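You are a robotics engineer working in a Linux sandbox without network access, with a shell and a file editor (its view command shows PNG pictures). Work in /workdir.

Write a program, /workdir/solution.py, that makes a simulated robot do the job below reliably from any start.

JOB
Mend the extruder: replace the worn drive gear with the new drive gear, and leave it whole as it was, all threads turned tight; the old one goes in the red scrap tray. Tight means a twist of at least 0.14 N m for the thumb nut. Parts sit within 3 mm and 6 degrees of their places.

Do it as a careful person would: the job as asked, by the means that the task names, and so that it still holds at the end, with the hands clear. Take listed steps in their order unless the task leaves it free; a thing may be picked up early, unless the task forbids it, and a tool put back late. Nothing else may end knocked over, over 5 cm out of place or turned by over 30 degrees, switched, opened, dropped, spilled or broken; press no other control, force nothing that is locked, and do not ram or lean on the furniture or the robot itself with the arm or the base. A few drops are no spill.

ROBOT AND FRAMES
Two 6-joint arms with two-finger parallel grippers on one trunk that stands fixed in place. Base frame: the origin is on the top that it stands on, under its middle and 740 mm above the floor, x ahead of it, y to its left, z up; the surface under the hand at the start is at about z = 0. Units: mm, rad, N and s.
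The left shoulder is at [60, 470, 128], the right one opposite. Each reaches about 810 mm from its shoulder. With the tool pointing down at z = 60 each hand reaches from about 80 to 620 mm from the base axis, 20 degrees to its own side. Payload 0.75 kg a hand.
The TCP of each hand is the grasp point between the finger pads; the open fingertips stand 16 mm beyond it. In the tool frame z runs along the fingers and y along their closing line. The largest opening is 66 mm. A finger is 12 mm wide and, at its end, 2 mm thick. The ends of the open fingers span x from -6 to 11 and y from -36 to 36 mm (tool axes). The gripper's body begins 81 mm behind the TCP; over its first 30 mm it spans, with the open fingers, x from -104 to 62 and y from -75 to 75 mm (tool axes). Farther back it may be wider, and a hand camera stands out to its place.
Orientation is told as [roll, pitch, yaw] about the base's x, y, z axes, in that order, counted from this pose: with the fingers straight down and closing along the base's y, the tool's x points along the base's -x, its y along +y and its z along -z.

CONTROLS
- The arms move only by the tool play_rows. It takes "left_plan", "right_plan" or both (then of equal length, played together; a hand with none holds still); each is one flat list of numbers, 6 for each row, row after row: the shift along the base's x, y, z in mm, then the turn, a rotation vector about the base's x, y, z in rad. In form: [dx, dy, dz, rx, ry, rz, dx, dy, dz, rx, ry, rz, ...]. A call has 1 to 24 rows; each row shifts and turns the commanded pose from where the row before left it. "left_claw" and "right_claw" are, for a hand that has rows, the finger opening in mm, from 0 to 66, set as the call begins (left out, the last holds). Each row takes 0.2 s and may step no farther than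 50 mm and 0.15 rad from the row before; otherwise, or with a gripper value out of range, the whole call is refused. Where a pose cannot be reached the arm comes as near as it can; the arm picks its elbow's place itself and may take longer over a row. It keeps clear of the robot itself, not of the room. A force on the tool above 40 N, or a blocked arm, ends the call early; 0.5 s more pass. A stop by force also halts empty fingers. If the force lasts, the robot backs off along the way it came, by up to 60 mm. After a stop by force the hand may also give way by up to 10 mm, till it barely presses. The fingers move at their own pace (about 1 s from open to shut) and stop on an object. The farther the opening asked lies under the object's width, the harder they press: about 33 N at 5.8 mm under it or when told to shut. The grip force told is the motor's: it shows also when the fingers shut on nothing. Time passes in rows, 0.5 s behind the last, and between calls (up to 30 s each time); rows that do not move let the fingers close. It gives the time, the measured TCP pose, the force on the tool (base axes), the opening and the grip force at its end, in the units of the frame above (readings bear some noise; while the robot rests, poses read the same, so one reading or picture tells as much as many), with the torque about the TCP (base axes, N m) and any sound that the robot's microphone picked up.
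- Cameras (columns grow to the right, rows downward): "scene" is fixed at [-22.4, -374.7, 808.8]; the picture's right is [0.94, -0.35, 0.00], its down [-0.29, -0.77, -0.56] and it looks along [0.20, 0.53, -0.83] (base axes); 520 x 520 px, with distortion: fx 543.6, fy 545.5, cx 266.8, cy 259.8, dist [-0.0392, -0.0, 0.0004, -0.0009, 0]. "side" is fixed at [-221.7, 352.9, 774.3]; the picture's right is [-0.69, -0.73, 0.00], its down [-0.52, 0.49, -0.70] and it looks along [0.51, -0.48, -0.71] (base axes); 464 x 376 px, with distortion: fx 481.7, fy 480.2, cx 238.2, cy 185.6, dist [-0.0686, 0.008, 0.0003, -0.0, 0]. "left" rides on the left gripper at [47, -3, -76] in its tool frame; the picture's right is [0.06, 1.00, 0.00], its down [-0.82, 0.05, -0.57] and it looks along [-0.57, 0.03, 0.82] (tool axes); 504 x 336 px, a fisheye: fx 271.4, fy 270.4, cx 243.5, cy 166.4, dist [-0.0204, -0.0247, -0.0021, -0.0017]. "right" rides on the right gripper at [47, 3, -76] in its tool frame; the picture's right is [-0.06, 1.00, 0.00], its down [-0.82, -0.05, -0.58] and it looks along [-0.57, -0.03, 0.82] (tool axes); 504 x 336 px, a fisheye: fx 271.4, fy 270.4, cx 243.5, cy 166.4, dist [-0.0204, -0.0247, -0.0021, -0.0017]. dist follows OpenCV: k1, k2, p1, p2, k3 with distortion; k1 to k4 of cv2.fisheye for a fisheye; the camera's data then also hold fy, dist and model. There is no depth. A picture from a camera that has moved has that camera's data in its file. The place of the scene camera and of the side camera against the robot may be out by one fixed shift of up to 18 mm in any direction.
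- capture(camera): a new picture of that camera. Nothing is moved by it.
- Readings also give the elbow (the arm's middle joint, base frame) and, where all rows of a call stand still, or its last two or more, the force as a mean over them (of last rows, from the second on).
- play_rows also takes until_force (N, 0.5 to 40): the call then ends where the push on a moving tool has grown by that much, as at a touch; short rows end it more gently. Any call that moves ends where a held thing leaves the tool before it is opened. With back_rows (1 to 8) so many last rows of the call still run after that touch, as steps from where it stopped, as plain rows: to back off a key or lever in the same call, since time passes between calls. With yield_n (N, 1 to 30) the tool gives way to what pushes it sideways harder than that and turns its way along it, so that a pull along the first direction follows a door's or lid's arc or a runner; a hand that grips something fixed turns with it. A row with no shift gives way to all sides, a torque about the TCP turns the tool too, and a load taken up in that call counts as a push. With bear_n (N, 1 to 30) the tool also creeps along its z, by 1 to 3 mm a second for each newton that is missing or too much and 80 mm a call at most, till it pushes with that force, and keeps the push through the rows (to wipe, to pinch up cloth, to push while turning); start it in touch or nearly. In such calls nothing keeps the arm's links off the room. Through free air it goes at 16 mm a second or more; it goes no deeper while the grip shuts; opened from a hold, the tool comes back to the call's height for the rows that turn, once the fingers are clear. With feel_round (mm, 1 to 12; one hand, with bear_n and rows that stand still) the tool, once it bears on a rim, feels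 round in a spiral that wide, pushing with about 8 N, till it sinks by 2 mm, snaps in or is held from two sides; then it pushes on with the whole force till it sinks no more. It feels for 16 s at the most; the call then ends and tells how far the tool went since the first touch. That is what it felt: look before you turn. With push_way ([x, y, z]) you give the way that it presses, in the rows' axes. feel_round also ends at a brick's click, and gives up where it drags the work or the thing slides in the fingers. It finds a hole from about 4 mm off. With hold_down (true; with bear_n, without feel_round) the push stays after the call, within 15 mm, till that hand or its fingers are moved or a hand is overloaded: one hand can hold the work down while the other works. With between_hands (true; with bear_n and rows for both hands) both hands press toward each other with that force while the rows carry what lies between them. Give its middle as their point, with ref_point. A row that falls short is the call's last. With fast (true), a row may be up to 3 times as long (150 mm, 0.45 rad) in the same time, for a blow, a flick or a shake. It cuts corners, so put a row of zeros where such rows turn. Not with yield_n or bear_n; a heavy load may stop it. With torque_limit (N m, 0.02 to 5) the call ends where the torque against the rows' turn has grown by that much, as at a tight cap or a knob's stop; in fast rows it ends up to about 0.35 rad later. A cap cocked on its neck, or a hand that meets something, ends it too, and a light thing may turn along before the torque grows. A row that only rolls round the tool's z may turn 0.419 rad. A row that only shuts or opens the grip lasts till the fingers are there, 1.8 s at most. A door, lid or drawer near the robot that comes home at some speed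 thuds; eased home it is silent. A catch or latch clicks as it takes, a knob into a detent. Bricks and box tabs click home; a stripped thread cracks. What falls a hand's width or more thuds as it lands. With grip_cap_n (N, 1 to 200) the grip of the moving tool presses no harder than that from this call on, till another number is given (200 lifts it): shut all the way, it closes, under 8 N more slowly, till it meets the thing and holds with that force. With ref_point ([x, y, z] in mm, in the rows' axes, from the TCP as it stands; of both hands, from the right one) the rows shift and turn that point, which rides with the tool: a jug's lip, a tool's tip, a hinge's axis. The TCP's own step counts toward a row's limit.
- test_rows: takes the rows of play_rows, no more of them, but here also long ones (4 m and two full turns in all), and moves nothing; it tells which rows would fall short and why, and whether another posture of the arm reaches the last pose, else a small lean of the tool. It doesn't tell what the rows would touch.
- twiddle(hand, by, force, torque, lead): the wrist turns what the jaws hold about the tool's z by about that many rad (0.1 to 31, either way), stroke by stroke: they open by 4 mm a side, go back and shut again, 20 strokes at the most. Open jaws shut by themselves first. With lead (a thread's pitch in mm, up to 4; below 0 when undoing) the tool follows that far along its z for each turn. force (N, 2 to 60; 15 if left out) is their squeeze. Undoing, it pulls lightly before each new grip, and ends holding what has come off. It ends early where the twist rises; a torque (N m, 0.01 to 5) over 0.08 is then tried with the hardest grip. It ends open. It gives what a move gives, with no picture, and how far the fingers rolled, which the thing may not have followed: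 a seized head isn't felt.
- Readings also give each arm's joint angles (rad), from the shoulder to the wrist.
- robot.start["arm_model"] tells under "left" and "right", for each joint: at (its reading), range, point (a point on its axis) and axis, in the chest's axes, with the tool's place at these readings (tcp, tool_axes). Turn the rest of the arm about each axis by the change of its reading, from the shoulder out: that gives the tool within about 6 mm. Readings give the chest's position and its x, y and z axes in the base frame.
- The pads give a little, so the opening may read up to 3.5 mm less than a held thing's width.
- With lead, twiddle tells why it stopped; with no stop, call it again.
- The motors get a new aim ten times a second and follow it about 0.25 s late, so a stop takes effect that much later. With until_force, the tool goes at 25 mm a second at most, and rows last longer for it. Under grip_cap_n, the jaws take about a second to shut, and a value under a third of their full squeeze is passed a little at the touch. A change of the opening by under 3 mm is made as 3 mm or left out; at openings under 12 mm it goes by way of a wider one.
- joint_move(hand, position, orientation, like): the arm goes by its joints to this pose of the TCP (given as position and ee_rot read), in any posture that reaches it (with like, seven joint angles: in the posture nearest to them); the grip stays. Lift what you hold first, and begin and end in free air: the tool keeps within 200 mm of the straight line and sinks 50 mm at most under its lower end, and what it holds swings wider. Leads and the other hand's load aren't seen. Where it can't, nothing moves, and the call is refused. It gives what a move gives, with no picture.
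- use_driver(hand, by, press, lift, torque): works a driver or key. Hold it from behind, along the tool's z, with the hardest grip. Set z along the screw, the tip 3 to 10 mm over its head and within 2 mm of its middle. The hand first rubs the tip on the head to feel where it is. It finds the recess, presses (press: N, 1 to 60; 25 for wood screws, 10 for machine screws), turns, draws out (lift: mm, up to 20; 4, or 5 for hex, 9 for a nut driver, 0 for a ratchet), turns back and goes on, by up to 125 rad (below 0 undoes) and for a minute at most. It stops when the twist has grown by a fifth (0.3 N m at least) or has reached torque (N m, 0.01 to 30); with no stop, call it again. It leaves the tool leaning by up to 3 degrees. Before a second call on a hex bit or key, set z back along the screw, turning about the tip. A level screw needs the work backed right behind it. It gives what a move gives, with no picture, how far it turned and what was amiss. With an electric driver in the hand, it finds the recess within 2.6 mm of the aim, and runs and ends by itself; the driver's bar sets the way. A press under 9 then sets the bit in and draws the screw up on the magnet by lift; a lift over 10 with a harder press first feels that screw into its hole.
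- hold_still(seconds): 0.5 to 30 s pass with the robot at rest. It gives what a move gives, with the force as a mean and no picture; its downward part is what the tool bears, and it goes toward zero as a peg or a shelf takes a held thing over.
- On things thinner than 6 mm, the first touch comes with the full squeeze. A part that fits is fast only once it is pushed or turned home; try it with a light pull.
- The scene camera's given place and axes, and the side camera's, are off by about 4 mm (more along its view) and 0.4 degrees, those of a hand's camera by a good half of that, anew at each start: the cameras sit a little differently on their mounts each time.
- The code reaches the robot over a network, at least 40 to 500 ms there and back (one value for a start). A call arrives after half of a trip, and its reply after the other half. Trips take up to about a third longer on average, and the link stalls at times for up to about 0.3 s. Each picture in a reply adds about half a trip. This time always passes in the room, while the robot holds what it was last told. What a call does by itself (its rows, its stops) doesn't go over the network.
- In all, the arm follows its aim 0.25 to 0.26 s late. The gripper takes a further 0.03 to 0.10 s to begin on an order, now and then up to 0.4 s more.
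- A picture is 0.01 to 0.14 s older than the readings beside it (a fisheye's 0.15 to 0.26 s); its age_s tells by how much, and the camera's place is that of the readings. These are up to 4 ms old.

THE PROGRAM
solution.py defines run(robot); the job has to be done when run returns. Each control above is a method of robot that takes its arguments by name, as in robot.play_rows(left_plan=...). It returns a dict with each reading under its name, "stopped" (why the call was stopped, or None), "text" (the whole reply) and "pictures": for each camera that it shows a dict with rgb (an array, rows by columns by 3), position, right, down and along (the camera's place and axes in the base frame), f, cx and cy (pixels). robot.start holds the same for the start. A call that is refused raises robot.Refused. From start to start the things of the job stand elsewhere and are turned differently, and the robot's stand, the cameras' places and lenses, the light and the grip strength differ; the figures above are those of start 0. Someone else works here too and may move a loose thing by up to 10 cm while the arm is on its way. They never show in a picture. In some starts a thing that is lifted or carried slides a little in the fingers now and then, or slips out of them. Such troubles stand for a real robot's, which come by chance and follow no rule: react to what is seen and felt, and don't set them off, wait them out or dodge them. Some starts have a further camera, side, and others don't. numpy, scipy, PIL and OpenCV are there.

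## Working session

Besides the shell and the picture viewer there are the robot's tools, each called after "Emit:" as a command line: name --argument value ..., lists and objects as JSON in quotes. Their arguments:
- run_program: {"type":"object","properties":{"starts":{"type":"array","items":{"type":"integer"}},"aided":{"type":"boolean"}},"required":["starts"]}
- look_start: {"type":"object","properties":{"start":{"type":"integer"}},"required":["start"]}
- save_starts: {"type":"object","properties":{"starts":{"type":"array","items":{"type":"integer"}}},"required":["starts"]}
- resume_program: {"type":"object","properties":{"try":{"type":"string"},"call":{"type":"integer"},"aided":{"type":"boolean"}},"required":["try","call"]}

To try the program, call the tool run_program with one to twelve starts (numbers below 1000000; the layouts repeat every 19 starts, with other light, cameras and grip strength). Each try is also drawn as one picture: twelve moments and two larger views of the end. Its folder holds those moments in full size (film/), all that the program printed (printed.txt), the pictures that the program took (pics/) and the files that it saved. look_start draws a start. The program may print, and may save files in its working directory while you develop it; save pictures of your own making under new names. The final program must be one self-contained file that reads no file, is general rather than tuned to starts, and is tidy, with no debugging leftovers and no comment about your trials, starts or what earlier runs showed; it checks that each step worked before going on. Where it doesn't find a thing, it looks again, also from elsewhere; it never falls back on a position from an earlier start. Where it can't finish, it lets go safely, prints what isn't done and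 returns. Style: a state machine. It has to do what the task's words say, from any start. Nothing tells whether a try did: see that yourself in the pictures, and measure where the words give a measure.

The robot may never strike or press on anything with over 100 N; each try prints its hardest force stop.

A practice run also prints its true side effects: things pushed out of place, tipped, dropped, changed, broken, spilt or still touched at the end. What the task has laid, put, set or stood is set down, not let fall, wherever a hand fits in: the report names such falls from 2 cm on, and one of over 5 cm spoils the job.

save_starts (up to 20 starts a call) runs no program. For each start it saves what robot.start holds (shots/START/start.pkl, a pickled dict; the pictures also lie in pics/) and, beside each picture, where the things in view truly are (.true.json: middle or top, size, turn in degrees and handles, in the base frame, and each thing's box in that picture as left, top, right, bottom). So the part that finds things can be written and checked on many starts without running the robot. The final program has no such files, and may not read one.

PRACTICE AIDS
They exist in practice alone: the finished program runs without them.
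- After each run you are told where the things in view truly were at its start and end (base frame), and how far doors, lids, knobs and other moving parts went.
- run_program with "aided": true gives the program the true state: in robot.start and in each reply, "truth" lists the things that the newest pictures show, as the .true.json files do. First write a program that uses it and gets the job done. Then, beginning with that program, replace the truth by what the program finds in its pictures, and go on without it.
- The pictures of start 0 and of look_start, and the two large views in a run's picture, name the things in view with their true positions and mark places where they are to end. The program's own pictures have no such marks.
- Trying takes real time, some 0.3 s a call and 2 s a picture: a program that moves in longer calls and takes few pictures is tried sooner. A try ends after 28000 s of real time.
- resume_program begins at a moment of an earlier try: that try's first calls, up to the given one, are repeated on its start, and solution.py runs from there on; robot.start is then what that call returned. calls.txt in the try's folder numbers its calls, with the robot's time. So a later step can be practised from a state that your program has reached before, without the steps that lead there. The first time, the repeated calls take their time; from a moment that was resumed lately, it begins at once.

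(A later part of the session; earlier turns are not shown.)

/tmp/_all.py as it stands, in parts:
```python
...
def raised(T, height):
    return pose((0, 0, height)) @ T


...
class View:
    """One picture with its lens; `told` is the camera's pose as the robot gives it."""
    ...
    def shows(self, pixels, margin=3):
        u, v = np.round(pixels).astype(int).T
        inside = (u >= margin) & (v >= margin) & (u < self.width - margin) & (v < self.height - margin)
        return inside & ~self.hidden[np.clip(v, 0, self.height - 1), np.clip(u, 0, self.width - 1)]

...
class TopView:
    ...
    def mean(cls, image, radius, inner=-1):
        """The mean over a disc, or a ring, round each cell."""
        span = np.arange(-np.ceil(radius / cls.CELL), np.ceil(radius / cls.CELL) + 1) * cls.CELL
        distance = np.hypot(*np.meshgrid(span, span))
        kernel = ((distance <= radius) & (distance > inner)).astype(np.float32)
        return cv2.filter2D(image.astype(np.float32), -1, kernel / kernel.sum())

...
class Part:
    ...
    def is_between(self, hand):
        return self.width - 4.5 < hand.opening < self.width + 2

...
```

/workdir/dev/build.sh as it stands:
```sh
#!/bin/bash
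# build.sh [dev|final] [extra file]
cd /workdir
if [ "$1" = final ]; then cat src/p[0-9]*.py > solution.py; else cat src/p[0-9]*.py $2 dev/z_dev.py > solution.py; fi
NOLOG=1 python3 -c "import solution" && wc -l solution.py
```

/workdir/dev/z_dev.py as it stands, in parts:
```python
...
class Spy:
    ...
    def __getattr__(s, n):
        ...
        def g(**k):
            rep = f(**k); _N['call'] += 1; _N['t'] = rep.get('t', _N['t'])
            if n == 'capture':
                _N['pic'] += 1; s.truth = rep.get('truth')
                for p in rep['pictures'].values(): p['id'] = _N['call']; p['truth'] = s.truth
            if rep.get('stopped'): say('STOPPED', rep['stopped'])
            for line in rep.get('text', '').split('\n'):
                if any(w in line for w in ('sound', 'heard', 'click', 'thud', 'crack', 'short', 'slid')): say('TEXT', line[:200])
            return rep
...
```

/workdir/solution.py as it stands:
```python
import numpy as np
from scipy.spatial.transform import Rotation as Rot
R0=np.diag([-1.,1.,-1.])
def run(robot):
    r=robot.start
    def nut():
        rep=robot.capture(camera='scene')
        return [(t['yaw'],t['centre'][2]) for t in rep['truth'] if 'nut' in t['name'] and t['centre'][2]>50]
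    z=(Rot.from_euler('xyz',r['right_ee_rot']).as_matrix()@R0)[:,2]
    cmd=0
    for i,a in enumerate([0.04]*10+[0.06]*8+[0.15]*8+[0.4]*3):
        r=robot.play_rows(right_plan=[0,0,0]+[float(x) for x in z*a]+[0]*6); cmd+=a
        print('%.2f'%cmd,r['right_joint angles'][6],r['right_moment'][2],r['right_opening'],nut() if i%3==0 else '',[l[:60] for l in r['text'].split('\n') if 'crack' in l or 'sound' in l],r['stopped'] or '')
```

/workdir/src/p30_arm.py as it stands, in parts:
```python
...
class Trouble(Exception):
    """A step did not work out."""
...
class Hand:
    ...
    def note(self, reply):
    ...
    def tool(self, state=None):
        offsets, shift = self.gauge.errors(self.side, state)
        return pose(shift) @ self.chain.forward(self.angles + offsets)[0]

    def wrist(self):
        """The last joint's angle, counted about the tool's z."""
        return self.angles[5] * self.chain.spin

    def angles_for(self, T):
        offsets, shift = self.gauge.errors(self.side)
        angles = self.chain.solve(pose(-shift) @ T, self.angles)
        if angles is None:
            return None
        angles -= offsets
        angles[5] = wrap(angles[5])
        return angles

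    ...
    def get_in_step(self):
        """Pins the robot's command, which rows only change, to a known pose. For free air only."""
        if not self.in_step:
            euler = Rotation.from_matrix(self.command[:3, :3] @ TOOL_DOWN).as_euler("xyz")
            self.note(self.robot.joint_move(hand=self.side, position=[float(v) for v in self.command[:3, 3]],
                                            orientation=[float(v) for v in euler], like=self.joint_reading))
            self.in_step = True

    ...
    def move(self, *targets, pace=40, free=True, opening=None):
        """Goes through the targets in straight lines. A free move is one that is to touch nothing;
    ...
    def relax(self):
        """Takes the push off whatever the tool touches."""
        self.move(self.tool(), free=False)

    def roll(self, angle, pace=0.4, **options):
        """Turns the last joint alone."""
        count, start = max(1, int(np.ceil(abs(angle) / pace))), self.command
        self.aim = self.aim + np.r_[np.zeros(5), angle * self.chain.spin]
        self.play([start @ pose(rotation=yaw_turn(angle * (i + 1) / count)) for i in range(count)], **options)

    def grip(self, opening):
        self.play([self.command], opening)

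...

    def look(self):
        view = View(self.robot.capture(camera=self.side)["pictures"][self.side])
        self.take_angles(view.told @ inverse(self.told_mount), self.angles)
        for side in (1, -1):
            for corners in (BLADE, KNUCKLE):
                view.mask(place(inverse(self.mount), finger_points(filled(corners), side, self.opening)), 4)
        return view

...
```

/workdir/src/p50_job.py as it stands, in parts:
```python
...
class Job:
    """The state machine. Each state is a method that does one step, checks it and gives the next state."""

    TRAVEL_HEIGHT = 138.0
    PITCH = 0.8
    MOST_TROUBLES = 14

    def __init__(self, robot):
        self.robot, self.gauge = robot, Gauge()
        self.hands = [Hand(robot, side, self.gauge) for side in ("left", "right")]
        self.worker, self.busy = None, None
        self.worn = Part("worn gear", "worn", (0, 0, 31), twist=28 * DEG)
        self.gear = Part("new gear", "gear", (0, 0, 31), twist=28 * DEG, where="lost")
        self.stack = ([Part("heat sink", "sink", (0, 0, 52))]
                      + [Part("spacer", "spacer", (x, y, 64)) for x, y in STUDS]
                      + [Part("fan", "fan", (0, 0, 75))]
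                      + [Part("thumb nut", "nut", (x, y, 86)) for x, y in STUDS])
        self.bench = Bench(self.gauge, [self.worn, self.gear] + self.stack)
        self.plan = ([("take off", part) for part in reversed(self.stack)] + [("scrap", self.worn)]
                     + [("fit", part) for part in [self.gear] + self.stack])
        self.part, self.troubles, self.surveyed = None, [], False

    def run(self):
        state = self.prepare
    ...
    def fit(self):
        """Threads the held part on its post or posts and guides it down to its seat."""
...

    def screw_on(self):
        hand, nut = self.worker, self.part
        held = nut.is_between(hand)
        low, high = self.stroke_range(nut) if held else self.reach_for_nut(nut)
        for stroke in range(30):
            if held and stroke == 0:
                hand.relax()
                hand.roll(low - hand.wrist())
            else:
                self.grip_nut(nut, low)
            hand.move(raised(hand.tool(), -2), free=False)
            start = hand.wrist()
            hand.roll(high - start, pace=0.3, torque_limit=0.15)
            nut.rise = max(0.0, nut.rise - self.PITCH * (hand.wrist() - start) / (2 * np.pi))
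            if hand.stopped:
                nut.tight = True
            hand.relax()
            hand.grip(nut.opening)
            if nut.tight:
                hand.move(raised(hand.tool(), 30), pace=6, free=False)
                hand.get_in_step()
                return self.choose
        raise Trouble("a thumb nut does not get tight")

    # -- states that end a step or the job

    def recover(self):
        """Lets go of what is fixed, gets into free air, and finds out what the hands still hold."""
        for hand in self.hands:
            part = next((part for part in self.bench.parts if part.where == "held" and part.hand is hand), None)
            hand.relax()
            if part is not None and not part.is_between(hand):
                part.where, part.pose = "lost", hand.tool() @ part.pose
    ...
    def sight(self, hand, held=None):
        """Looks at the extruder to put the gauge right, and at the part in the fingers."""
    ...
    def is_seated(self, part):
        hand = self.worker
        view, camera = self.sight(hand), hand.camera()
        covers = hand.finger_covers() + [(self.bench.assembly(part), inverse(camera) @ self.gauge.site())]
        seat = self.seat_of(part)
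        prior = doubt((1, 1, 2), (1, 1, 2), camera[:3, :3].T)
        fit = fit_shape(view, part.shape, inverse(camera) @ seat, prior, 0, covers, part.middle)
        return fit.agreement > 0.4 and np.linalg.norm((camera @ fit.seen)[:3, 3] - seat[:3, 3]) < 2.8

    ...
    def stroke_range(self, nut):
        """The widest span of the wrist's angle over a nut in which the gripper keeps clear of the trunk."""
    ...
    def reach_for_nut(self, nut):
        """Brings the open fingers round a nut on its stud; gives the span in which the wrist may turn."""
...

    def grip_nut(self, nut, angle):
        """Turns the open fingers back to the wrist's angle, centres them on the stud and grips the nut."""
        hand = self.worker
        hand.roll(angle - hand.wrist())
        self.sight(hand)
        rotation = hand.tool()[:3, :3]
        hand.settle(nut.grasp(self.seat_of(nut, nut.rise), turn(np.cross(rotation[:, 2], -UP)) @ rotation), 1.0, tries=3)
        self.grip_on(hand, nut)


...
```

Emit:
resume_program --try "013_start0" --call 828 --aided true

```text
start 0: the program ran to its end; ended at 1412 s after 39 calls; force stops 0; side effects: ex nut0 is still touched; picture: runs/014_start0/film.png
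truly, at the start (base frame, mm): new drive gear middle [245.0, 106.0, 9.0], turned -60.0 degrees; heat sink middle [155.0, -20.0, 58.0], turned -90.0 degrees; spacer middle [175.0, -40.0, 69.0], turned -90.0 degrees; spacer middle [135.0, 0.0, 69.0], turned -90.0 degrees; cooling fan middle [155.0, -20.0, 80.0], turned -90.0 degrees; thumb nut middle [175.0, -40.0, 93.0], turned -90.0 degrees; thumb nut middle [135.0, 0.0, 93.0], turned -90.0 degrees; red scrap tray top [246.0, -87.0, 4.0], turned -38.0 degrees; extruder leaflet middle [452.0, 64.0, 133.0], turned -84.0 degrees; scrap tray middle [246.0, -87.0, 14.0], turned -38.0 degrees; oil can middle [550.0, -320.0, 93.0], turned -70.0 degrees
truly, at the end (base frame, mm): new drive gear middle [155.0, -20.0, 40.0], turned -62.0 degrees; heat sink middle [156.0, -20.0, 58.0], turned -90.0 degrees; spacer middle [175.0, -40.0, 69.0], turned -89.0 degrees; spacer middle [135.0, 1.0, 69.0], turned -90.0 degrees; cooling fan middle [156.0, -19.0, 80.0], turned -90.0 degrees; thumb nut middle [175.0, -40.0, 93.0], turned -165.0 degrees; thumb nut middle [195.0, -208.0, 7.0], turned -96.0 degrees; worn drive gear middle [245.0, -86.0, 13.0], turned -155.0 degrees; red scrap tray top [246.0, -87.0, 4.0], turned -38.0 degrees; scrap tray middle [246.0, -87.0, 14.0], turned -38.0 degrees; extruder leaflet middle [452.0, 64.0, 133.0], turned -84.0 degrees
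0.04 -2.728 0.14 19.4 [(-106.0, 93.0)] [] 
0.08 -2.681 0.18 19.4  [] 
0.12 -2.642 0.19 19.4  [] 
0.16 -2.604 0.18 19.4 [(-113.0, 93.0)] [] 
0.20 -2.566 0.16 19.4  [] 
0.24 -2.525 0.22 19.4  [] 
0.28 -2.478 0.17 19.4 [(-119.0, 93.0)] [] 
0.32 -2.438 0.2 19.4  [] 
0.36 -2.396 0.22 19.4  [] 
0.40 -2.361 0.25 19.4 [(-125.0, 93.0)] [] 
0.46 -2.304 0.29 19.4  [] 
0.52 -2.244 0.35 19.5  [] 
0.58 -2.178 0.32 19.4 [(-134.0, 93.0)] [] 
0.64 -2.121 0.3 19.5  [] 
0.70 -2.065 0.37 19.7  [] 
0.76 -1.997 0.28 19.8 [(-137.0, 93.0)] [] 
0.82 -1.934 0.12 19.5  [] 
0.88 -1.885 0.44 19.5  [] 
1.03 -1.733 0.43 19.4 [(-146.0, 93.0)] [] 
1.18 -1.588 0.52 19.4  [] 
1.33 -1.426 0.25 18.6  [] 
1.48 -1.281 0.3 17.8 [(-158.0, 93.0)] [] 
1.63 -1.136 0.61 17.1  [] 
1.78 -0.993 0.69 17.0  [] 
1.93 -0.831 0.25 14.6 [(-165.0, 93.0)] [] 
2.08 -0.681 0.31 12.5  [] 
2.48 -0.279 0.02 0.0  [] stopped in row 2 (right hand): the held thing left the tool; the commanded pose is now the measured one
2.88 0.096 0.04 0.0 [(-165.0, 93.0)] [] 
3.28 0.485 0.09 0.0  []
```

```bash
cd /workdir; python3 - <<'E'
import re
p='src/p30_arm.py'; s=open(p).read()
s=s.replace('''    def look(self):
        view = View(self.robot.capture(camera=self.side)["pictures"][self.side])
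''','''    def look(self):
        """Takes a picture, after a pause because pictures are older than the readings beside them."""
        self.note(self.robot.hold_still(seconds=0.5))
        view = View(self.robot.capture(camera=self.side)["pictures"][self.side])
''')
s=s.replace('''    def angles_for(self, T):''','''    def twist(self):
        """The torque against a forward roll, the wrist's own friction included."""
        return -self.moment @ self.read_pose[:3, 2]

    def angles_for(self, T):''')
open(p,'w').write(s)
p='src/p50_job.py'; s=open(p).read()
old=s[s.index('    def screw_on(self):'):s.index('    # -- states that end a step')]
new='''    def screw_on(self):
        hand, nut = self.worker, self.part
        held = nut.is_between(hand)
        low, high = self.stroke_range(nut) if held else self.reach_for_nut(nut)
        for stroke in range(30):
            if held and stroke == 0:
                hand.relax()
                self.roll_freely(low)
            else:
                self.grip_nut(nut, low)
            hand.move(raised(hand.tool(), -2), free=False)
            start = hand.wrist()
            hand.roll(high - start, pace=0.3, torque_limit=0.12)
            nut.tight = bool(hand.stopped) and self.tighten(high)
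            nut.rise = max(0.0, nut.rise - self.PITCH * (hand.wrist() - start) / (2 * np.pi))
            if not nut.tight:
                hand.relax()
            hand.grip(nut.opening)
            if nut.tight:
                hand.get_in_step()
                hand.move(raised(hand.tool(), 30), pace=6, free=False)
                nut.rise = 0.0
                if not self.is_seated(nut):
                    raise Trouble("a thumb nut is tight but not down")
                return self.choose
        raise Trouble("a thumb nut does not get tight")

'''
s=s.replace(old,new)
s=s.replace('''        hand.roll(angle - hand.wrist())
        self.sight(hand)
''','''        self.roll_freely(angle)
        self.sight(hand)
''')
s=s.replace('''    def grip_nut(self, nut, angle):''','''    def roll_freely(self, angle):
        """Turns the wrist to an angle against next to no load, and notes the friction that this shows."""
        hand = self.worker
        hand.roll(angle - hand.wrist())
        self.wrist_frictions.append(abs(hand.twist()))

    def tighten(self, limit):
        """Turns the gripped nut on in short steps; True once two steps running have met the twist aimed at."""
        hand, twists = self.worker, [0.0]
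        while hand.wrist() < limit and len(twists) < 16:
            hand.roll(0.07)
            twists.append(hand.twist() - np.mean(self.wrist_frictions))
            if min(twists[-2:]) > self.TWIST:
                return True
        return False

    def grip_nut(self, nut, angle):''')
s=s.replace("    PITCH = 0.8\n","    PITCH = 0.8\n    TWIST = 0.19\n")
s=s.replace("        self.part, self.troubles, self.surveyed = None, [], False\n","        self.part, self.troubles, self.surveyed = None, [], False\n        self.wrist_frictions = []\n")
s=s.replace("return fit.agreement > 0.4 and np.linalg.norm((camera @ fit.seen)[:3, 3] - seat[:3, 3]) < 2.8","return fit.agreement > 0.2 and np.linalg.norm((camera @ fit.seen)[:3, 3] - seat[:3, 3]) < 2.8")
open(p,'w').write(s)
p='dev/z_dev.py'; s=open(p).read()
s=s.replace("if n == 'capture':","if n == 'hold_still': pass\n            if n == 'capture':")
open(p,'w').write(s)
E
dev/build.sh dev
```

```text
1830 solution.py
```

Emit:
run_program --starts '[1,2,3,4,5,6,7,8,9,10,11,12]' --aided true

```text
start 1: the program ran to its end; ended at 1597 s after 939 calls; force stops 0; side effects: none; picture: runs/015_start1/film.png
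truly, at the start (base frame, mm): new drive gear middle [339.0, 45.0, 9.0], turned -137.0 degrees; heat sink middle [255.0, 30.0, 58.0], turned -90.0 degrees; spacer middle [275.0, 10.0, 69.0], turned -90.0 degrees; spacer middle [235.0, 50.0, 69.0], turned -90.0 degrees; cooling fan middle [255.0, 30.0, 80.0], turned -90.0 degrees; thumb nut middle [275.0, 10.0, 93.0], turned -90.0 degrees; thumb nut middle [235.0, 50.0, 93.0], turned -90.0 degrees; red scrap tray top [134.0, -49.0, 4.0], turned -120.0 degrees; extruder leaflet middle [509.0, 111.0, 133.0], turned -80.0 degrees; scrap tray middle [134.0, -49.0, 14.0], turned -120.0 degrees; oil can middle [650.0, -270.0, 93.0], turned -70.0 degrees
truly, at the end (base frame, mm): new drive gear middle [255.0, 30.0, 40.0], turned -85.0 degrees; heat sink middle [255.0, 29.0, 58.0], turned -90.0 degrees; spacer middle [235.0, 50.0, 69.0], turned -90.0 degrees; cooling fan middle [255.0, 30.0, 80.0], turned -90.0 degrees; thumb nut middle [275.0, 10.0, 93.0], turned 76.0 degrees; thumb nut middle [235.0, 50.0, 93.0], turned -122.0 degrees; worn drive gear middle [132.0, -51.0, 13.0], turned -72.0 degrees; red scrap tray top [134.0, -49.0, 4.0], turned -120.0 degrees; scrap tray middle [134.0, -49.0, 14.0], turned -120.0 degrees; extruder leaflet middle [509.0, 111.0, 133.0], turned -80.0 degrees
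T@286 set_down: the left arm was stopped: stopped in row 10 (left hand): the held thin
T@456 pick_up: the fingers do not get down beside the new gear
T@754 screw_on: the left arm was stopped: stopped in row 2 (left hand): the held thing
The new gear is fitted, the extruder is whole and tight, and the worn gear lies in the tray.

start 2: the program ran to its end; ended at 1737 s after 1094 calls; force stops 0; side effects: ex fan is still touched; picture: runs/015_start2/film.png
truly, at the start (base frame, mm): new drive gear middle [98.0, -105.0, 9.0], turned -117.0 degrees; heat sink middle [255.0, -20.0, 58.0], turned -90.0 degrees; spacer middle [275.0, -40.0, 69.0], turned -90.0 degrees; spacer middle [235.0, 0.0, 69.0], turned -90.0 degrees; cooling fan middle [255.0, -20.0, 80.0], turned -90.0 degrees; thumb nut middle [275.0, -40.0, 93.0], turned -90.0 degrees; thumb nut middle [235.0, 0.0, 93.0], turned -90.0 degrees; red scrap tray top [368.0, -98.0, 4.0], turned -103.0 degrees; extruder leaflet middle [543.0, 37.0, 133.0], turned -87.0 degrees; scrap tray middle [368.0, -98.0, 14.0], turned -103.0 degrees; oil can middle [650.0, -320.0, 93.0], turned -70.0 degrees
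truly, at the end (base frame, mm): new drive gear middle [255.0, -20.0, 40.0], turned -162.0 degrees; heat sink middle [255.0, -21.0, 58.0], turned -90.0 degrees; spacer middle [275.0, -40.0, 69.0], turned -80.0 degrees; spacer middle [234.0, 0.0, 70.0], turned -92.0 degrees; cooling fan middle [255.0, -20.0, 80.0], turned -90.0 degrees; thumb nut middle [275.0, -40.0, 93.0], turned 157.0 degrees; thumb nut middle [193.0, 215.0, 7.0], turned 121.0 degrees; worn drive gear middle [368.0, -97.0, 13.0], turned 146.0 degrees; red scrap tray top [368.0, -98.0, 4.0], turned -103.0 degrees; scrap tray middle [368.0, -98.0, 14.0], turned -103.0 degrees; extruder leaflet middle [543.0, 37.0, 133.0], turned -87.0 degrees
T@618 fit: the new gear does not go all the way down
T@733 fit: the spacer does not go all the way down
T@954 screw_on: the fingers did not close on the thumb nut
T@961 screw_on: the left arm did not get where it was sent
T@1076 pick_up: a pose is out of the left arm's reach
T@1078 recover: a pose is out of the left arm's reach
T@1080 recover: a pose is out of the left arm's reach
T@1082 recover: a pose is out of the left arm's reach
T@1084 recover: a pose is out of the left arm's reach
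T@1086 recover: a pose is out of the left arm's reach
T@1088 recover: a pose is out of the left arm's reach
T@1090 recover: a pose is out of the left arm's reach
T@1092 recover: a pose is out of the left arm's reach
T@1094 recover: a pose is out of the left arm's reach
Not done: fit the thumb nut. Last trouble: a pose is out of the left arm's reach.

start 3: the program ran to its end; ended at 1034 s after 818 calls; force stops 0; side effects: ex gear is still touched; picture: runs/015_start3/film.png
truly, at the start (base frame, mm): new drive gear middle [304.0, 50.0, 9.0], turned 67.0 degrees; heat sink middle [155.0, 80.0, 58.0], turned -90.0 degrees; spacer middle [175.0, 60.0, 69.0], turned -90.0 degrees; cooling fan middle [155.0, 80.0, 80.0], turned -90.0 degrees; thumb nut middle [175.0, 60.0, 93.0], turned -90.0 degrees; thumb nut middle [135.0, 100.0, 93.0], turned -90.0 degrees; red scrap tray top [161.0, -61.0, 4.0], turned 30.0 degrees; extruder leaflet middle [473.0, 110.0, 133.0], turned -82.0 degrees; spider abdomen middle [174.0, -694.0, 54.0], turned 0.0 degrees; long spider leg middle [182.0, -764.0, 43.0], turned 0.0 degrees; pen pot middle [550.0, -674.0, 49.0], turned -90.0 degrees; oil can middle [550.0, -220.0, 93.0], turned -70.0 degrees
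truly, at the end (base frame, mm): new drive gear middle [155.0, 80.0, 47.0], turned 95.0 degrees; heat sink middle [279.0, 334.0, 6.0], turned -89.0 degrees; spacer middle [159.0, 310.0, 6.0], turned -90.0 degrees; spacer middle [267.0, 238.0, 6.0], turned -89.0 degrees; cooling fan middle [279.0, 153.0, 6.0], turned -89.0 degrees; thumb nut middle [207.0, 284.0, 7.0], turned 157.0 degrees; thumb nut middle [220.0, 235.0, 7.0], turned 157.0 degrees; worn drive gear middle [161.0, -62.0, 13.0], turned -90.0 degrees; red scrap tray top [161.0, -61.0, 4.0], turned 30.0 degrees; scrap tray middle [161.0, -61.0, 14.0], turned 30.0 degrees; extruder leaflet middle [473.0, 110.0, 133.0], turned -82.0 degrees; oil can middle [550.0, -220.0, 93.0], turned -70.0 degrees; spider abdomen middle [174.0, -694.0, 54.0], turned 0.0 degrees
T@467 fit: the new gear does not go all the way down
T@489 fit: the new gear does not go all the way down
T@515 fit: the new gear does not go all the way down
T@538 fit: the new gear does not go all the way down
T@587 fit: the new gear does not go all the way down
T@612 fit: the new gear does not go all the way down
T@646 fit: the new gear does not go all the way down
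T@669 fit: the new gear does not go all the way down
T@691 fit: the new gear does not go all the way down
T@717 fit: the new gear does not go all the way down
T@739 fit: the new gear does not go all the way down
T@764 fit: the new gear does not go all the way down
T@790 fit: the new gear does not go all the way down
T@818 fit: the new gear does not go all the way down
Not done: fit the new gear, fit the heat sink, fit the spacer, fit the spacer, fit the fan, fit the thumb nut, fit the thumb nut. Last trouble: the new gear does not go all the way down.

start 4: the program ran to its end; ended at 1552 s after 999 calls; force stops 0; side effects: none; picture: runs/015_start4/film.png
truly, at the start (base frame, mm): new drive gear middle [307.0, 186.0, 9.0], turned -137.0 degrees; heat sink middle [205.0, 80.0, 58.0], turned -90.0 degrees; spacer middle [185.0, 100.0, 69.0], turned -90.0 degrees; cooling fan middle [205.0, 80.0, 80.0], turned -90.0 degrees; thumb nut middle [225.0, 60.0, 93.0], turned -90.0 degrees; thumb nut middle [185.0, 100.0, 93.0], turned -90.0 degrees; worn drive gear middle [205.0, 80.0, 40.0], turned -90.0 degrees; red scrap tray top [236.0, -62.0, 4.0], turned 145.0 degrees; spider abdomen middle [224.0, -694.0, 54.0], turned 0.0 degrees; extruder leaflet middle [487.0, 99.0, 133.0], turned -91.0 degrees; long spider leg middle [232.0, -764.0, 43.0], turned 0.0 degrees; short spider leg middle [223.0, -809.0, 39.0], turned 0.0 degrees
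truly, at the end (base frame, mm): new drive gear middle [205.0, 80.0, 40.0], turned -137.0 degrees; heat sink middle [206.0, 79.0, 58.0], turned -90.0 degrees; spacer middle [185.0, 99.0, 69.0], turned -77.0 degrees; cooling fan middle [205.0, 79.0, 80.0], turned -90.0 degrees; thumb nut middle [225.0, 60.0, 93.0], turned 132.0 degrees; thumb nut middle [185.0, 100.0, 93.0], turned 74.0 degrees; worn drive gear middle [236.0, -66.0, 13.0], turned -136.0 degrees; red scrap tray top [236.0, -62.0, 4.0], turned 145.0 degrees; scrap tray middle [236.0, -62.0, 14.0], turned 145.0 degrees; extruder leaflet middle [487.0, 99.0, 133.0], turned -91.0 degrees; oil can middle [600.0, -220.0, 93.0], turned -70.0 degrees
The new gear is fitted, the extruder is whole and tight, and the worn gear lies in the tray.

start 5: the program ran to its end; ended at 1481 s after 1079 calls; force stops 0; side effects: none; picture: runs/015_start5/film.png
truly, at the start (base frame, mm): new drive gear middle [279.0, 162.0, 9.0], turned 2.0 degrees; heat sink middle [205.0, 30.0, 58.0], turned -90.0 degrees; spacer middle [225.0, 10.0, 69.0], turned -90.0 degrees; spacer middle [185.0, 50.0, 69.0], turned -90.0 degrees; cooling fan middle [205.0, 30.0, 80.0], turned -90.0 degrees; thumb nut middle [225.0, 10.0, 93.0], turned -90.0 degrees; thumb nut middle [185.0, 50.0, 93.0], turned -90.0 degrees; red scrap tray top [284.0, -148.0, 4.0], turned -78.0 degrees; scrap tray middle [284.0, -148.0, 14.0], turned -78.0 degrees; extruder leaflet middle [481.0, 114.0, 133.0], turned -89.0 degrees; oil can middle [600.0, -270.0, 93.0], turned -70.0 degrees
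truly, at the end (base frame, mm): new drive gear middle [205.0, 30.0, 40.0], turned 2.0 degrees; heat sink middle [206.0, 30.0, 58.0], turned -90.0 degrees; spacer middle [225.0, 10.0, 69.0], turned -91.0 degrees; spacer middle [185.0, 50.0, 69.0], turned -89.0 degrees; cooling fan middle [204.0, 29.0, 80.0], turned -90.0 degrees; thumb nut middle [225.0, 10.0, 93.0], turned 150.0 degrees; thumb nut middle [185.0, 50.0, 93.0], turned 123.0 degrees; worn drive gear middle [283.0, -148.0, 13.0], turned -171.0 degrees; red scrap tray top [284.0, -148.0, 4.0], turned -78.0 degrees; scrap tray middle [284.0, -148.0, 14.0], turned -78.0 degrees; extruder leaflet middle [481.0, 114.0, 133.0], turned -89.0 degrees; oil can middle [600.0, -270.0, 93.0], turned -70.0 degrees
T@918 fit: the left arm was stopped: stopped in row 8 (left hand): the held thing
The new gear is fitted, the extruder is whole and tight, and the worn gear lies in the tray.

start 6: the program ran to its end; ended at 1315 s after 947 calls; force stops 0; side effects: none; picture: runs/015_start6/film.png
truly, at the start (base frame, mm): new drive gear middle [103.0, 137.0, 9.0], turned 8.0 degrees; heat sink middle [205.0, 30.0, 58.0], turned -90.0 degrees; spacer middle [225.0, 10.0, 69.0], turned -90.0 degrees; spacer middle [185.0, 50.0, 69.0], turned -90.0 degrees; cooling fan middle [205.0, 30.0, 80.0], turned -90.0 degrees; thumb nut middle [225.0, 10.0, 93.0], turned -90.0 degrees; thumb nut middle [185.0, 50.0, 93.0], turned -90.0 degrees; red scrap tray top [185.0, -152.0, 4.0], turned 38.0 degrees; extruder leaflet middle [483.0, 133.0, 133.0], turned -91.0 degrees; scrap tray middle [185.0, -152.0, 14.0], turned 38.0 degrees; oil can middle [600.0, -270.0, 93.0], turned -70.0 degrees
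truly, at the end (base frame, mm): new drive gear middle [205.0, 30.0, 40.0], turned 140.0 degrees; heat sink middle [206.0, 29.0, 58.0], turned -90.0 degrees; spacer middle [225.0, 9.0, 69.0], turned -119.0 degrees; spacer middle [184.0, 49.0, 69.0], turned -90.0 degrees; cooling fan middle [205.0, 30.0, 80.0], turned -91.0 degrees; thumb nut middle [225.0, 10.0, 93.0], turned 85.0 degrees; thumb nut middle [185.0, 50.0, 93.0], turned 118.0 degrees; worn drive gear middle [187.0, -152.0, 13.0], turned -93.0 degrees; red scrap tray top [185.0, -152.0, 4.0], turned 38.0 degrees; scrap tray middle [185.0, -152.0, 14.0], turned 38.0 degrees; extruder leaflet middle [483.0, 133.0, 133.0], turned -91.0 degrees; oil can middle [600.0, -270.0, 93.0], turned -70.0 degrees
T@290 set_down: the left arm was stopped: stopped in row 15 (left hand): the held thin
The new gear is fitted, the extruder is whole and tight, and the worn gear lies in the tray.

start 7: the program ran to its end; ended at 1261 s after 927 calls; force stops 0; side effects: none; picture: runs/015_start7/film.png
truly, at the start (base frame, mm): new drive gear middle [92.0, 84.0, 9.0], turned -18.0 degrees; heat sink middle [255.0, 80.0, 58.0], turned -90.0 degrees; spacer middle [275.0, 60.0, 69.0], turned -90.0 degrees; spacer middle [235.0, 100.0, 69.0], turned -90.0 degrees; cooling fan middle [255.0, 80.0, 80.0], turned -90.0 degrees; thumb nut middle [275.0, 60.0, 93.0], turned -90.0 degrees; thumb nut middle [235.0, 100.0, 93.0], turned -90.0 degrees; worn drive gear middle [255.0, 80.0, 40.0], turned -90.0 degrees; red scrap tray top [158.0, -23.0, 4.0], turned -99.0 degrees; extruder leaflet middle [469.0, 183.0, 133.0], turned -107.0 degrees; scrap tray middle [158.0, -23.0, 14.0], turned -99.0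 degrees
truly, at the end (base frame, mm): new drive gear middle [255.0, 80.0, 40.0], turned -139.0 degrees; heat sink middle [255.0, 79.0, 58.0], turned -91.0 degrees; cooling fan middle [255.0, 80.0, 80.0], turned -92.0 degrees; thumb nut middle [275.0, 60.0, 93.0], turned 74.0 degrees; thumb nut middle [235.0, 100.0, 93.0], turned 72.0 degrees; worn drive gear middle [160.0, -24.0, 13.0], turned -56.0 degrees; red scrap tray top [158.0, -23.0, 4.0], turned -99.0 degrees; extruder leaflet middle [469.0, 183.0, 133.0], turned -107.0 degrees; scrap tray middle [158.0, -23.0, 14.0], turned -99.0 degrees; spider abdomen middle [274.0, -694.0, 54.0], turned 0.0 degrees
T@880 screw_on: the fingers did not close on the thumb nut
T@887 screw_on: the left arm did not get where it was sent
The new gear is fitted, the extruder is whole and tight, and the worn gear lies in the tray.

start 8: the program ran to its end; ended at 765 s after 541 calls; force stops 0; side effects: none; picture: runs/015_start8/film.png
truly, at the start (base frame, mm): new drive gear middle [86.0, 7.0, 9.0], turned 165.0 degrees; heat sink middle [155.0, 30.0, 58.0], turned -90.0 degrees; spacer middle [175.0, 10.0, 69.0], turned -90.0 degrees; spacer middle [135.0, 50.0, 69.0], turned -90.0 degrees; cooling fan middle [155.0, 30.0, 80.0], turned -90.0 degrees; thumb nut middle [175.0, 10.0, 93.0], turned -90.0 degrees; thumb nut middle [135.0, 50.0, 93.0], turned -90.0 degrees; red scrap tray top [199.0, -203.0, 4.0], turned -94.0 degrees; extruder leaflet middle [412.0, 94.0, 133.0], turned -92.0 degrees; scrap tray middle [199.0, -203.0, 14.0], turned -94.0 degrees; oil can middle [550.0, -270.0, 93.0], turned -70.0 degrees
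truly, at the end (base frame, mm): new drive gear middle [86.0, 7.0, 9.0], turned 165.0 degrees; heat sink middle [107.0, -297.0, 6.0], turned -90.0 degrees; spacer middle [226.0, -309.0, 6.0], turned -91.0 degrees; spacer middle [179.0, -309.0, 6.0], turned -87.0 degrees; cooling fan middle [322.0, -332.0, 6.0], turned -89.0 degrees; thumb nut middle [275.0, -270.0, 7.0], turned 157.0 degrees; thumb nut middle [287.0, -211.0, 7.0], turned -71.0 degrees; worn drive gear middle [198.0, -204.0, 13.0], turned -52.0 degrees; red scrap tray top [200.0, -202.0, 4.0], turned -94.0 degrees; scrap tray middle [200.0, -202.0, 14.0], turned -94.0 degrees; extruder leaflet middle [412.0, 94.0, 133.0], turned -92.0 degrees; oil can middle [550.0, -270.0, 93.0], turned -70.0 degrees
T@499 pick_up: there is no way to grasp the new gear
T@503 pick_up: there is no way to grasp the new gear
T@507 pick_up: there is no way to grasp the new gear
T@511 pick_up: there is no way to grasp the new gear
T@514 pick_up: there is no way to grasp the new gear
T@517 pick_up: there is no way to grasp the new gear
T@520 pick_up: there is no way to grasp the new gear
T@523 pick_up: there is no way to grasp the new gear
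T@526 pick_up: there is no way to grasp the new gear
T@529 pick_up: there is no way to grasp the new gear
T@532 pick_up: there is no way to grasp the new gear
T@535 pick_up: there is no way to grasp the new gear
T@538 pick_up: there is no way to grasp the new gear
T@541 pick_up: there is no way to grasp the new gear
Not done: fit the new gear, fit the heat sink, fit the spacer, fit the spacer, fit the fan, fit the thumb nut, fit the thumb nut. Last trouble: there is no way to grasp the new gear.

start 9: the program ran to its end; ended at 1981 s after 1598 calls; force stops 0; side effects: ex spacer0 is still touched; picture: runs/015_start9/film.png
truly, at the start (base frame, mm): new drive gear middle [323.0, -27.0, 9.0], turned -42.0 degrees; heat sink middle [255.0, -70.0, 58.0], turned -90.0 degrees; spacer middle [275.0, -90.0, 69.0], turned -90.0 degrees; cooling fan middle [255.0, -70.0, 80.0], turned -90.0 degrees; thumb nut middle [275.0, -90.0, 93.0], turned -90.0 degrees; thumb nut middle [235.0, -50.0, 93.0], turned -90.0 degrees; red scrap tray top [136.0, -236.0, 4.0], turned -110.0 degrees; scrap tray middle [136.0, -236.0, 14.0], turned -110.0 degrees; extruder leaflet middle [496.0, 20.0, 133.0], turned -84.0 degrees
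truly, at the end (base frame, mm): new drive gear middle [255.0, -70.0, 40.0], turned 95.0 degrees; heat sink middle [256.0, -69.0, 58.0], turned -90.0 degrees; spacer middle [276.0, -88.0, 103.0], turned -156.0 degrees; spacer middle [207.0, -329.0, 6.0], turned -86.0 degrees; cooling fan middle [305.0, -256.0, 6.0], turned -90.0 degrees; thumb nut middle [221.0, -269.0, 7.0], turned -171.0 degrees; thumb nut middle [233.0, -220.0, 7.0], turned 159.0 degrees; worn drive gear middle [136.0, -233.0, 13.0], turned -54.0 degrees; red scrap tray top [136.0, -236.0, 4.0], turned -110.0 degrees; scrap tray middle [136.0, -236.0, 14.0], turned -110.0 degrees; extruder leaflet middle [496.0, 20.0, 133.0], turned -84.0 degrees
T@302 lift_off: the fingers do not get down beside the spacer
T@592 fit: the new gear does not go on
T@783 fit: the spacer does not go on
T@849 fit: the spacer does not go on
T@920 fit: the spacer does not go on
T@975 fit: the spacer does not go on
T@1057 fit: the spacer does not go all the way down
T@1123 fit: the spacer does not go on
T@1278 fit: the spacer does not go on
T@1349 fit: the spacer does not go on
T@1416 fit: the spacer does not go on
T@1478 fit: the spacer does not go on
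T@1534 fit: the spacer does not go on
T@1598 fit: the spacer does not go on
Not done: fit the spacer, fit the spacer, fit the fan, fit the thumb nut, fit the thumb nut. Last trouble: the spacer does not go on.

start 10: the program ran to its end; ended at 1278 s after 760 calls; force stops 0; side effects: none; picture: runs/015_start10/film.png
truly, at the start (base frame, mm): new drive gear middle [230.0, 148.0, 7.0], turned -119.0 degrees; heat sink middle [255.0, 80.0, 58.0], turned -90.0 degrees; spacer middle [275.0, 60.0, 69.0], turned -90.0 degrees; spacer middle [235.0, 100.0, 69.0], turned -90.0 degrees; cooling fan middle [255.0, 80.0, 80.0], turned -90.0 degrees; thumb nut middle [275.0, 60.0, 93.0], turned -90.0 degrees; thumb nut middle [235.0, 100.0, 93.0], turned -90.0 degrees; red scrap tray top [161.0, -100.0, 4.0], turned -96.0 degrees; scrap tray middle [161.0, -100.0, 14.0], turned -96.0 degrees; extruder leaflet middle [584.0, 113.0, 133.0], turned -82.0 degrees; oil can middle [650.0, -220.0, 93.0], turned -70.0 degrees
truly, at the end (base frame, mm): new drive gear middle [230.0, 148.0, 7.0], turned -119.0 degrees; heat sink middle [333.0, 280.0, 6.0], turned -91.0 degrees; spacer middle [152.0, 282.0, 6.0], turned -91.0 degrees; spacer middle [128.0, 247.0, 6.0], turned -91.0 degrees; cooling fan middle [127.0, 173.0, 6.0], turned -91.0 degrees; thumb nut middle [202.0, 281.0, 7.0], turned 111.0 degrees; thumb nut middle [175.0, 236.0, 7.0], turned 114.0 degrees; worn drive gear middle [162.0, -101.0, 13.0], turned 112.0 degrees; red scrap tray top [161.0, -100.0, 4.0], turned -96.0 degrees; scrap tray middle [161.0, -100.0, 14.0], turned -96.0 degrees; extruder leaflet middle [584.0, 113.0, 133.0], turned -82.0 degrees
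T@492 pick_up: the fingers do not get down beside the worn gear
T@512 pick_up: the fingers do not get down beside the worn gear
T@716 pick_up: there is no way to grasp the new gear
T@720 pick_up: there is no way to grasp the new gear
T@724 pick_up: there is no way to grasp the new gear
T@728 pick_up: there is no way to grasp the new gear
T@732 pick_up: there is no way to grasp the new gear
T@736 pick_up: there is no way to grasp the new gear
T@740 pick_up: there is no way to grasp the new gear
T@744 pick_up: there is no way to grasp the new gear
T@748 pick_up: there is no way to grasp the new gear
T@752 pick_up: there is no way to grasp the new gear
T@756 pick_up: there is no way to grasp the new gear
T@760 pick_up: there is no way to grasp the new gear
Not done: fit the new gear, fit the heat sink, fit the spacer, fit the spacer, fit the fan, fit the thumb nut, fit the thumb nut. Last trouble: there is no way to grasp the new gear.

start 11: the program ran to its end; ended at 1834 s after 994 calls; force stops 0; side effects: none; picture: runs/015_start11/film.png
truly, at the start (base frame, mm): new drive gear middle [170.0, 69.0, 9.0], turned -173.0 degrees; heat sink middle [255.0, -20.0, 58.0], turned -90.0 degrees; spacer middle [275.0, -40.0, 69.0], turned -90.0 degrees; spacer middle [235.0, 0.0, 69.0], turned -90.0 degrees; cooling fan middle [255.0, -20.0, 80.0], turned -90.0 degrees; thumb nut middle [275.0, -40.0, 93.0], turned -90.0 degrees; thumb nut middle [235.0, 0.0, 93.0], turned -90.0 degrees; red scrap tray top [360.0, 13.0, 4.0], turned 50.0 degrees; scrap tray middle [360.0, 13.0, 14.0], turned 50.0 degrees; extruder leaflet middle [577.0, 48.0, 133.0], turned -84.0 degrees; oil can middle [650.0, -320.0, 93.0], turned -70.0 degrees
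truly, at the end (base frame, mm): new drive gear middle [255.0, -20.0, 40.0], turned -143.0 degrees; heat sink middle [256.0, -19.0, 58.0], turned -90.0 degrees; spacer middle [275.0, -40.0, 69.0], turned -90.0 degrees; spacer middle [234.0, 1.0, 69.0], turned -89.0 degrees; cooling fan middle [254.0, -20.0, 80.0], turned -90.0 degrees; thumb nut middle [275.0, -40.0, 93.0], turned 31.0 degrees; thumb nut middle [235.0, 0.0, 93.0], turned -109.0 degrees; worn drive gear middle [361.0, 11.0, 13.0], turned -113.0 degrees; red scrap tray top [360.0, 13.0, 4.0], turned 50.0 degrees; scrap tray middle [360.0, 13.0, 14.0], turned 50.0 degrees
The new gear is fitted, the extruder is whole and tight, and the worn gear lies in the tray.

start 12: the program ran to its end; ended at 1742 s after 989 calls; force stops 1, the hardest at 48 N; side effects: none; picture: runs/015_start12/film.png
truly, at the start (base frame, mm): new drive gear middle [122.0, -79.0, 9.0], turned 0.0 degrees; heat sink middle [205.0, -20.0, 58.0], turned -90.0 degrees; spacer middle [225.0, -40.0, 69.0], turned -90.0 degrees; cooling fan middle [205.0, -20.0, 80.0], turned -90.0 degrees; thumb nut middle [225.0, -40.0, 93.0], turned -90.0 degrees; thumb nut middle [185.0, 0.0, 93.0], turned -90.0 degrees; red scrap tray top [100.0, -168.0, 4.0], turned -104.0 degrees; extruder leaflet middle [459.0, 97.0, 133.0], turned -107.0 degrees; scrap tray middle [100.0, -168.0, 14.0], turned -104.0 degrees; oil can middle [600.0, -320.0, 93.0], turned -70.0 degrees
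truly, at the end (base frame, mm): new drive gear middle [205.0, -20.0, 40.0], turned -150.0 degrees; heat sink middle [204.0, -21.0, 58.0], turned -90.0 degrees; spacer middle [225.0, -39.0, 69.0], turned -90.0 degrees; spacer middle [185.0, -1.0, 69.0], turned -90.0 degrees; cooling fan middle [204.0, -21.0, 80.0], turned -90.0 degrees; thumb nut middle [225.0, -40.0, 93.0], turned 120.0 degrees; thumb nut middle [185.0, 0.0, 93.0], turned -119.0 degrees; worn drive gear middle [101.0, -169.0, 13.0], turned -34.0 degrees; red scrap tray top [100.0, -169.0, 4.0], turned -104.0 degrees; scrap tray middle [100.0, -169.0, 14.0], turned -104.0 degrees; extruder leaflet middle [459.0, 97.0, 133.0], turned -107.0 degrees; oil can middle [600.0, -320.0, 93.0], turned -70.0 degrees
T@820 screw_on: the fingers did not close on the thumb nut
T@837 screw_on: the fingers did not close on the thumb nut
T@843 screw_on: the right arm did not get where it was sent
The new gear is fitted, the extruder is whole and tight, and the worn gear lies in the tray.
```

```bash
cd /workdir; cat > dev/lg.sh <<'E'
#!/bin/bash
# lg.sh run_start from to
awk -v a=$2 -v b=$3 '{c=substr($1,2)+0; if ($1 ~ /^\[/ && c>=a && c<=b) print}' /workdir/runs/$1/log.txt | sed -e 's/\[ */[/g' -e 's/  */ /g' -e 's/ \]/]/g' -e 's/\([0-9]\)\. /\1 /g' -e 's/\([0-9]\)\.\]/\1]/g' -e 's/ [0-9]*\] / /' -e 's/^\[//' | cut -c1-${W:-150}
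E
chmod +x dev/lg.sh; dev/lg.sh 015_start3 444 467; echo; dev/lg.sh 015_start9 745 783
```

```text
444 move l settle [303.7 43.8 22.3] miss [-0.6 0.7 -0.7 0.1 0.2 -0] F [1.2 -2.1 -1] op 30.9
445 grip 0 -> 13.9 32.6 F [2.6 -2.8 0.4]
446 move l pick_up [305 42.2 49.2] miss [-0.7 1.2 -0.3 0.3 0.2 -0.1] F [0.6 -0.4 -2.2] op 13.9
448 fit 61 gear ag 0.90 n 100 moved [0.1 -0.6 -0.5 0.4 0 0]
448 hold new gear [5.1 0.1 17] lean 1.0
448 STATE fit ('new gear', 'held')
449 move l travel [156.1 72.8 137] miss [0 0.3 -0.3 -0 0.1 0.2] F [1.3 -3.3 -0.5] op 13.9
451 fit 62 gear ag 0.81 n 99 moved [0 -0 -0.2 0.2 -0 -0]
451 hold new gear [5.2 0.1 16.8] lean 1.1
451 fit 63 frame ag 0.92 n 666 moved [-0.1 0.4 0.2 -0.1 -0 0.1]
452 move l settle [156.1 72.7 130.9] miss [1 0.3 -0.5 0.2 -0.1 -0.1] F [-0.6 -1 1.5] op 13.9
453 move l fit [156.1 72.7 87.9] miss [-1.4 -0.1 -0.1 0.1 0.1 0] F [-0.4 -1 0.5] op 13.9
455 fit 64 gear ag 0.62 n 99 moved [-0.1 -0 -0.1 0.1 -0 -0]
455 fit 65 gear ag 0.63 n 100 moved [-0.1 0 -0.4 0.4 -0.1 -0]
455 hold new gear [5.2 -0 16.8] lean 1.3
455 fit 66 frame ag 0.74 n 686 moved [-0.3 0.3 0.2 -0.1 -0 0.2]
456 move l fit [156.2 72.8 77.9] miss [0 -0.2 -0.1 0.1 -0.1 -0.5] F [0.3 -0.8 0.9] op 13.9
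458 fit 67 gear ag 0.62 n 99 moved [0 0.1 -0.1 0 -0 -0]
458 fit 68 gear ag 0.62 n 100 moved [0 0.1 -0.6 0 -0.1 -0]
458 hold new gear [5.2 -0 16.7] lean 1.3
458 fit 69 frame ag 0.74 n 681 moved [0 0 -0.2 -0 0 0]
459 move l feel [156.1 72.8 75.3] miss [0.4 0.1 0.8 -0.4 0 -0] F [0.2 1.1 1.6] op 13.9
460 move l feel [156.1 72.8 73.4] miss [0.1 0.7 -0.3 -0.1 0.1 0.2] F [0.7 -3.9 -0.1] op 13.9
461 move l feel [156.1 72.8 71.5] miss [0.2 -0.3 0.7 0.1 0 0.2] F [1.4 -1.2 -0.4] op 13.9
462 move l feel [156.1 72.8 69.6] miss [-0.5 -0.3 0 -0.2 0.2 0] F [0.2 0.7 0.6] op 13.9
463 move l feel [156.1 72.8 67.7] miss [-0.5 0 0.6 -0.2 0 0] F [0.1 -0.6 1] op 13.9
464 move l feel [156.1 72.8 65.8] miss [-0.4 -0.1 0.2 -0 0.1 0] F [0.7 -3.1 0.1] op 13.9
465 move l feel [156.1 72.8 62.8] miss [-0.7 0.2 -0.1 -0 0.1 0.1] F [-0.3 1 0.5] op 13.9
466 move l feel [156.1 72.8 60.1] miss [-0.7 0.2 -2.4 -0 0.1 0.1] F [-0.4 1.5 10.4] op 13.9
467 move l feel [156.1 72.8 57.3] miss [-0.8 0.1 -5.2 0.2 0.1 0.1] F [-0.9 4 14.1] op 13.9
467 TROUBLE fit Trouble the new gear does not go all the way down
467 STATE recover ('new gear', 'held')

745 move r fit [274.1 -82.9 116.3] miss [-0.6 0.5 1.8 0.3 -0.2 0.1] F [0.6 0.1 1.8] op 10.1
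747 fit 132 spacer ag 0.57 n 61 moved [0 -0 -0 0.1 0 0]
747 fit 133 spacer ag 0.58 n 61 moved [0 0.1 -0.5 -0.1 0 0]
747 hold spacer [4.4 0 11.8] lean -0.4
747 fit 134 frame ag 0.74 n 712 moved [-0.2 -0.5 -0.1 0.1 -0 0.2]
748 move r settle [274.1 -82.9 115.2] miss [0.1 -0.4 -0.3 -0 0.1 -0.1] F [2.8 2.6 -0.1] op 10.1
749 move r feel [274.1 -82.9 113.7] miss [0.1 0 0.1 -0.2 -0.2 0.1] F [-0.7 -0.1 5.8] op 10.1
750 move r feel [274.1 -82.9 111.8] miss [0.1 0 -1.7 -0.2 -0.2 0.1] F [0.5 -0.7 9.7] op 10.1
751 move r feel [274.1 -82.9 109.9] miss [0.1 -0.1 -3.6 -0.3 -0.2 0.1] F [0.5 0.8 10.7] op 10.1
752 move r feel [274.1 -82.9 108] miss [0.1 -0 -5.5 -0.4 -0.1 0.1] F [-0.1 -1.1 12.8] op 10.1
753 move r fit [273.3 -82.9 120.2] miss [0.8 1 1.6 0 -0.3 0.1] F [0 -0.2 -1.4] op 10.1
754 move r fit [272.5 -82.9 116.2] miss [0.5 0.4 0.4 0 -0.1 0.1] F [0.6 -0.7 0.1] op 10.1
756 fit 135 spacer ag 0.53 n 61 moved [-0 0 -0 0 -0 -0]
756 fit 136 spacer ag 0.53 n 61 moved [0 0.2 -0.8 -0.3 0 0]
756 hold spacer [4.4 0 11.7] lean -0.4
756 fit 137 frame ag 0.75 n 712 moved [0 -0.3 -0 0.1 0 0.1]
757 move r settle [272.4 -82.9 115.2] miss [-0.3 0.7 -0.3 -0.2 -0.1 0] F [1.1 2.1 0] op 10.1
758 move r settle [272.4 -82.9 115.2] miss [0.8 0.6 0.5 0.1 -0.3 0.1] F [-1.8 -2.9 -0.1] op 10.1
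759 move r settle [272.4 -82.9 115.2] miss [-0.4 -0.1 0.3 0 0.1 -0] F [-0.7 -0.7 -0.9] op 10.1
760 move r feel [272.4 -82.9 112.8] miss [-0.5 -0.5 -0.8 -0 0.1 -0] F [0.3 0.6 1.7] op 10.1
761 move r feel [272.4 -82.9 110.6] miss [-0.6 -0.7 -2.7 -0.2 0.1 -0] F [-0.7 -0.4 9.9] op 10.1
762 move r feel [272.4 -82.9 108.5] miss [-0.6 -0.7 -4.8 -0.4 0.3 0] F [-0.3 0.1 10.8] op 10.1
763 move r fit [273.2 -82.9 120.2] miss [0.6 0.2 0.6 0 0.1 0] F [0.7 -0.6 -1.9] op 10.1
764 move r fit [273.2 -82.1 116.2] miss [-0.4 -0.7 -0.9 -0.2 0.2 -0.4] F [0 0.5 0.9] op 10.1
766 fit 138 spacer ag 0.57 n 61 moved [-0 0 -0 0 -0 -0]
766 fit 139 spacer ag 0.57 n 61 moved [0 0.1 -0.6 -0.2 0 0]
766 hold spacer [4.4 0 11.7] lean -0.4
766 fit 140 frame ag 0.73 n 713 moved [0 -0.4 -0 0.1 0 0.1]
767 move r settle [273.2 -82.1 115.1] miss [-0.1 -0.1 -1 -0.1 0.1 -0] F [0.6 3.2 -1.2] op 10.1
768 move r feel [273.2 -82.1 114.1] miss [0.5 0.9 0.5 0.2 -0 0.3] F [-0.3 0 1.5] op 10.1
769 move r feel [273.2 -82.1 112.1] miss [0.5 0.9 -1.4 0.2 -0 0.3] F [-0.9 -0.8 7.2] op 10.1
770 move r feel [273.2 -82.1 110.1] miss [0.3 0.6 -3.2 0.1 -0 0.3] F [-0.8 -0.7 10.5] op 10.1
771 move r feel [273.2 -82.1 108.1] miss [0.3 0.2 -5.1 -0.1 -0 0.3] F [-1 -1.1 12.6] op 10.1
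772 move r fit [273.2 -82.9 120.1] miss [1.2 1.5 2.6 0.3 -0.2 0.3] F [-0.5 0.3 -2.1] op 10.1
773 move r fit [273.2 -83.7 116.1] miss [0.2 0.4 -1.4 0.2 -0.1 0.3] F [0.9 1.9 0] op 10.1
775 fit 141 spacer ag 0.55 n 61 moved [0 -0 -0 0 0 0]
775 fit 142 spacer ag 0.55 n 61 moved [0 0.1 -0.5 -0.2 0 0]
775 hold spacer [4.5 0 11.6] lean -0.4
775 fit 143 frame ag 0.74 n 733 moved [0.1 -0.1 -0 0.1 0 0]
776 move r settle [273.3 -83.7 115.1] miss [0 0.8 -0.9 0.2 -0 0] F [1.5 1.2 -1] op 10.1
777 move r settle [273.3 -83.7 115.1] miss [0.3 0.6 2 -0 0 -0] F [-0.5 -0.7 4.6] op 10.1
778 move r settle [273.3 -83.7 115.1] miss [-0.7 -0.6 0.2 -0.1 0.2 0] F [0.6 0.4 -0.1] op 10.1
779 move r settle [273.3 -83.7 115.1] miss [0.3 0.1 0.2 0.1 -0.2 0.1] F [-1 -0.7 -0.2] op 10.1
780 move r feel [273.3 -83.7 112.8] miss [0.4 -0.6 -1 -0.2 -0.1 0.1] F [1.5 1.9 0.8] op 10.1
781 move r feel [273.3 -83.7 110.6] miss [-0.4 -0.8 -2.6 -0.2 0.2 0] F [0.2 0.7 9.2] op 10.1
782 move r feel [273.3 -83.7 108.4] miss [-0.5 -0.9 -4.7 -0.3 0.2 0] F [-0.3 -0.2 11.9] op 10.1
783 move r fit [273.3 -82.9 120.1] miss [-0.5 0.8 2.1 0.1 -0 0] F [0.2 -0.4 -3] op 10.1
783 TROUBLE fit Trouble the spacer does not go on
783 STATE recover ('spacer', 'held')
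```

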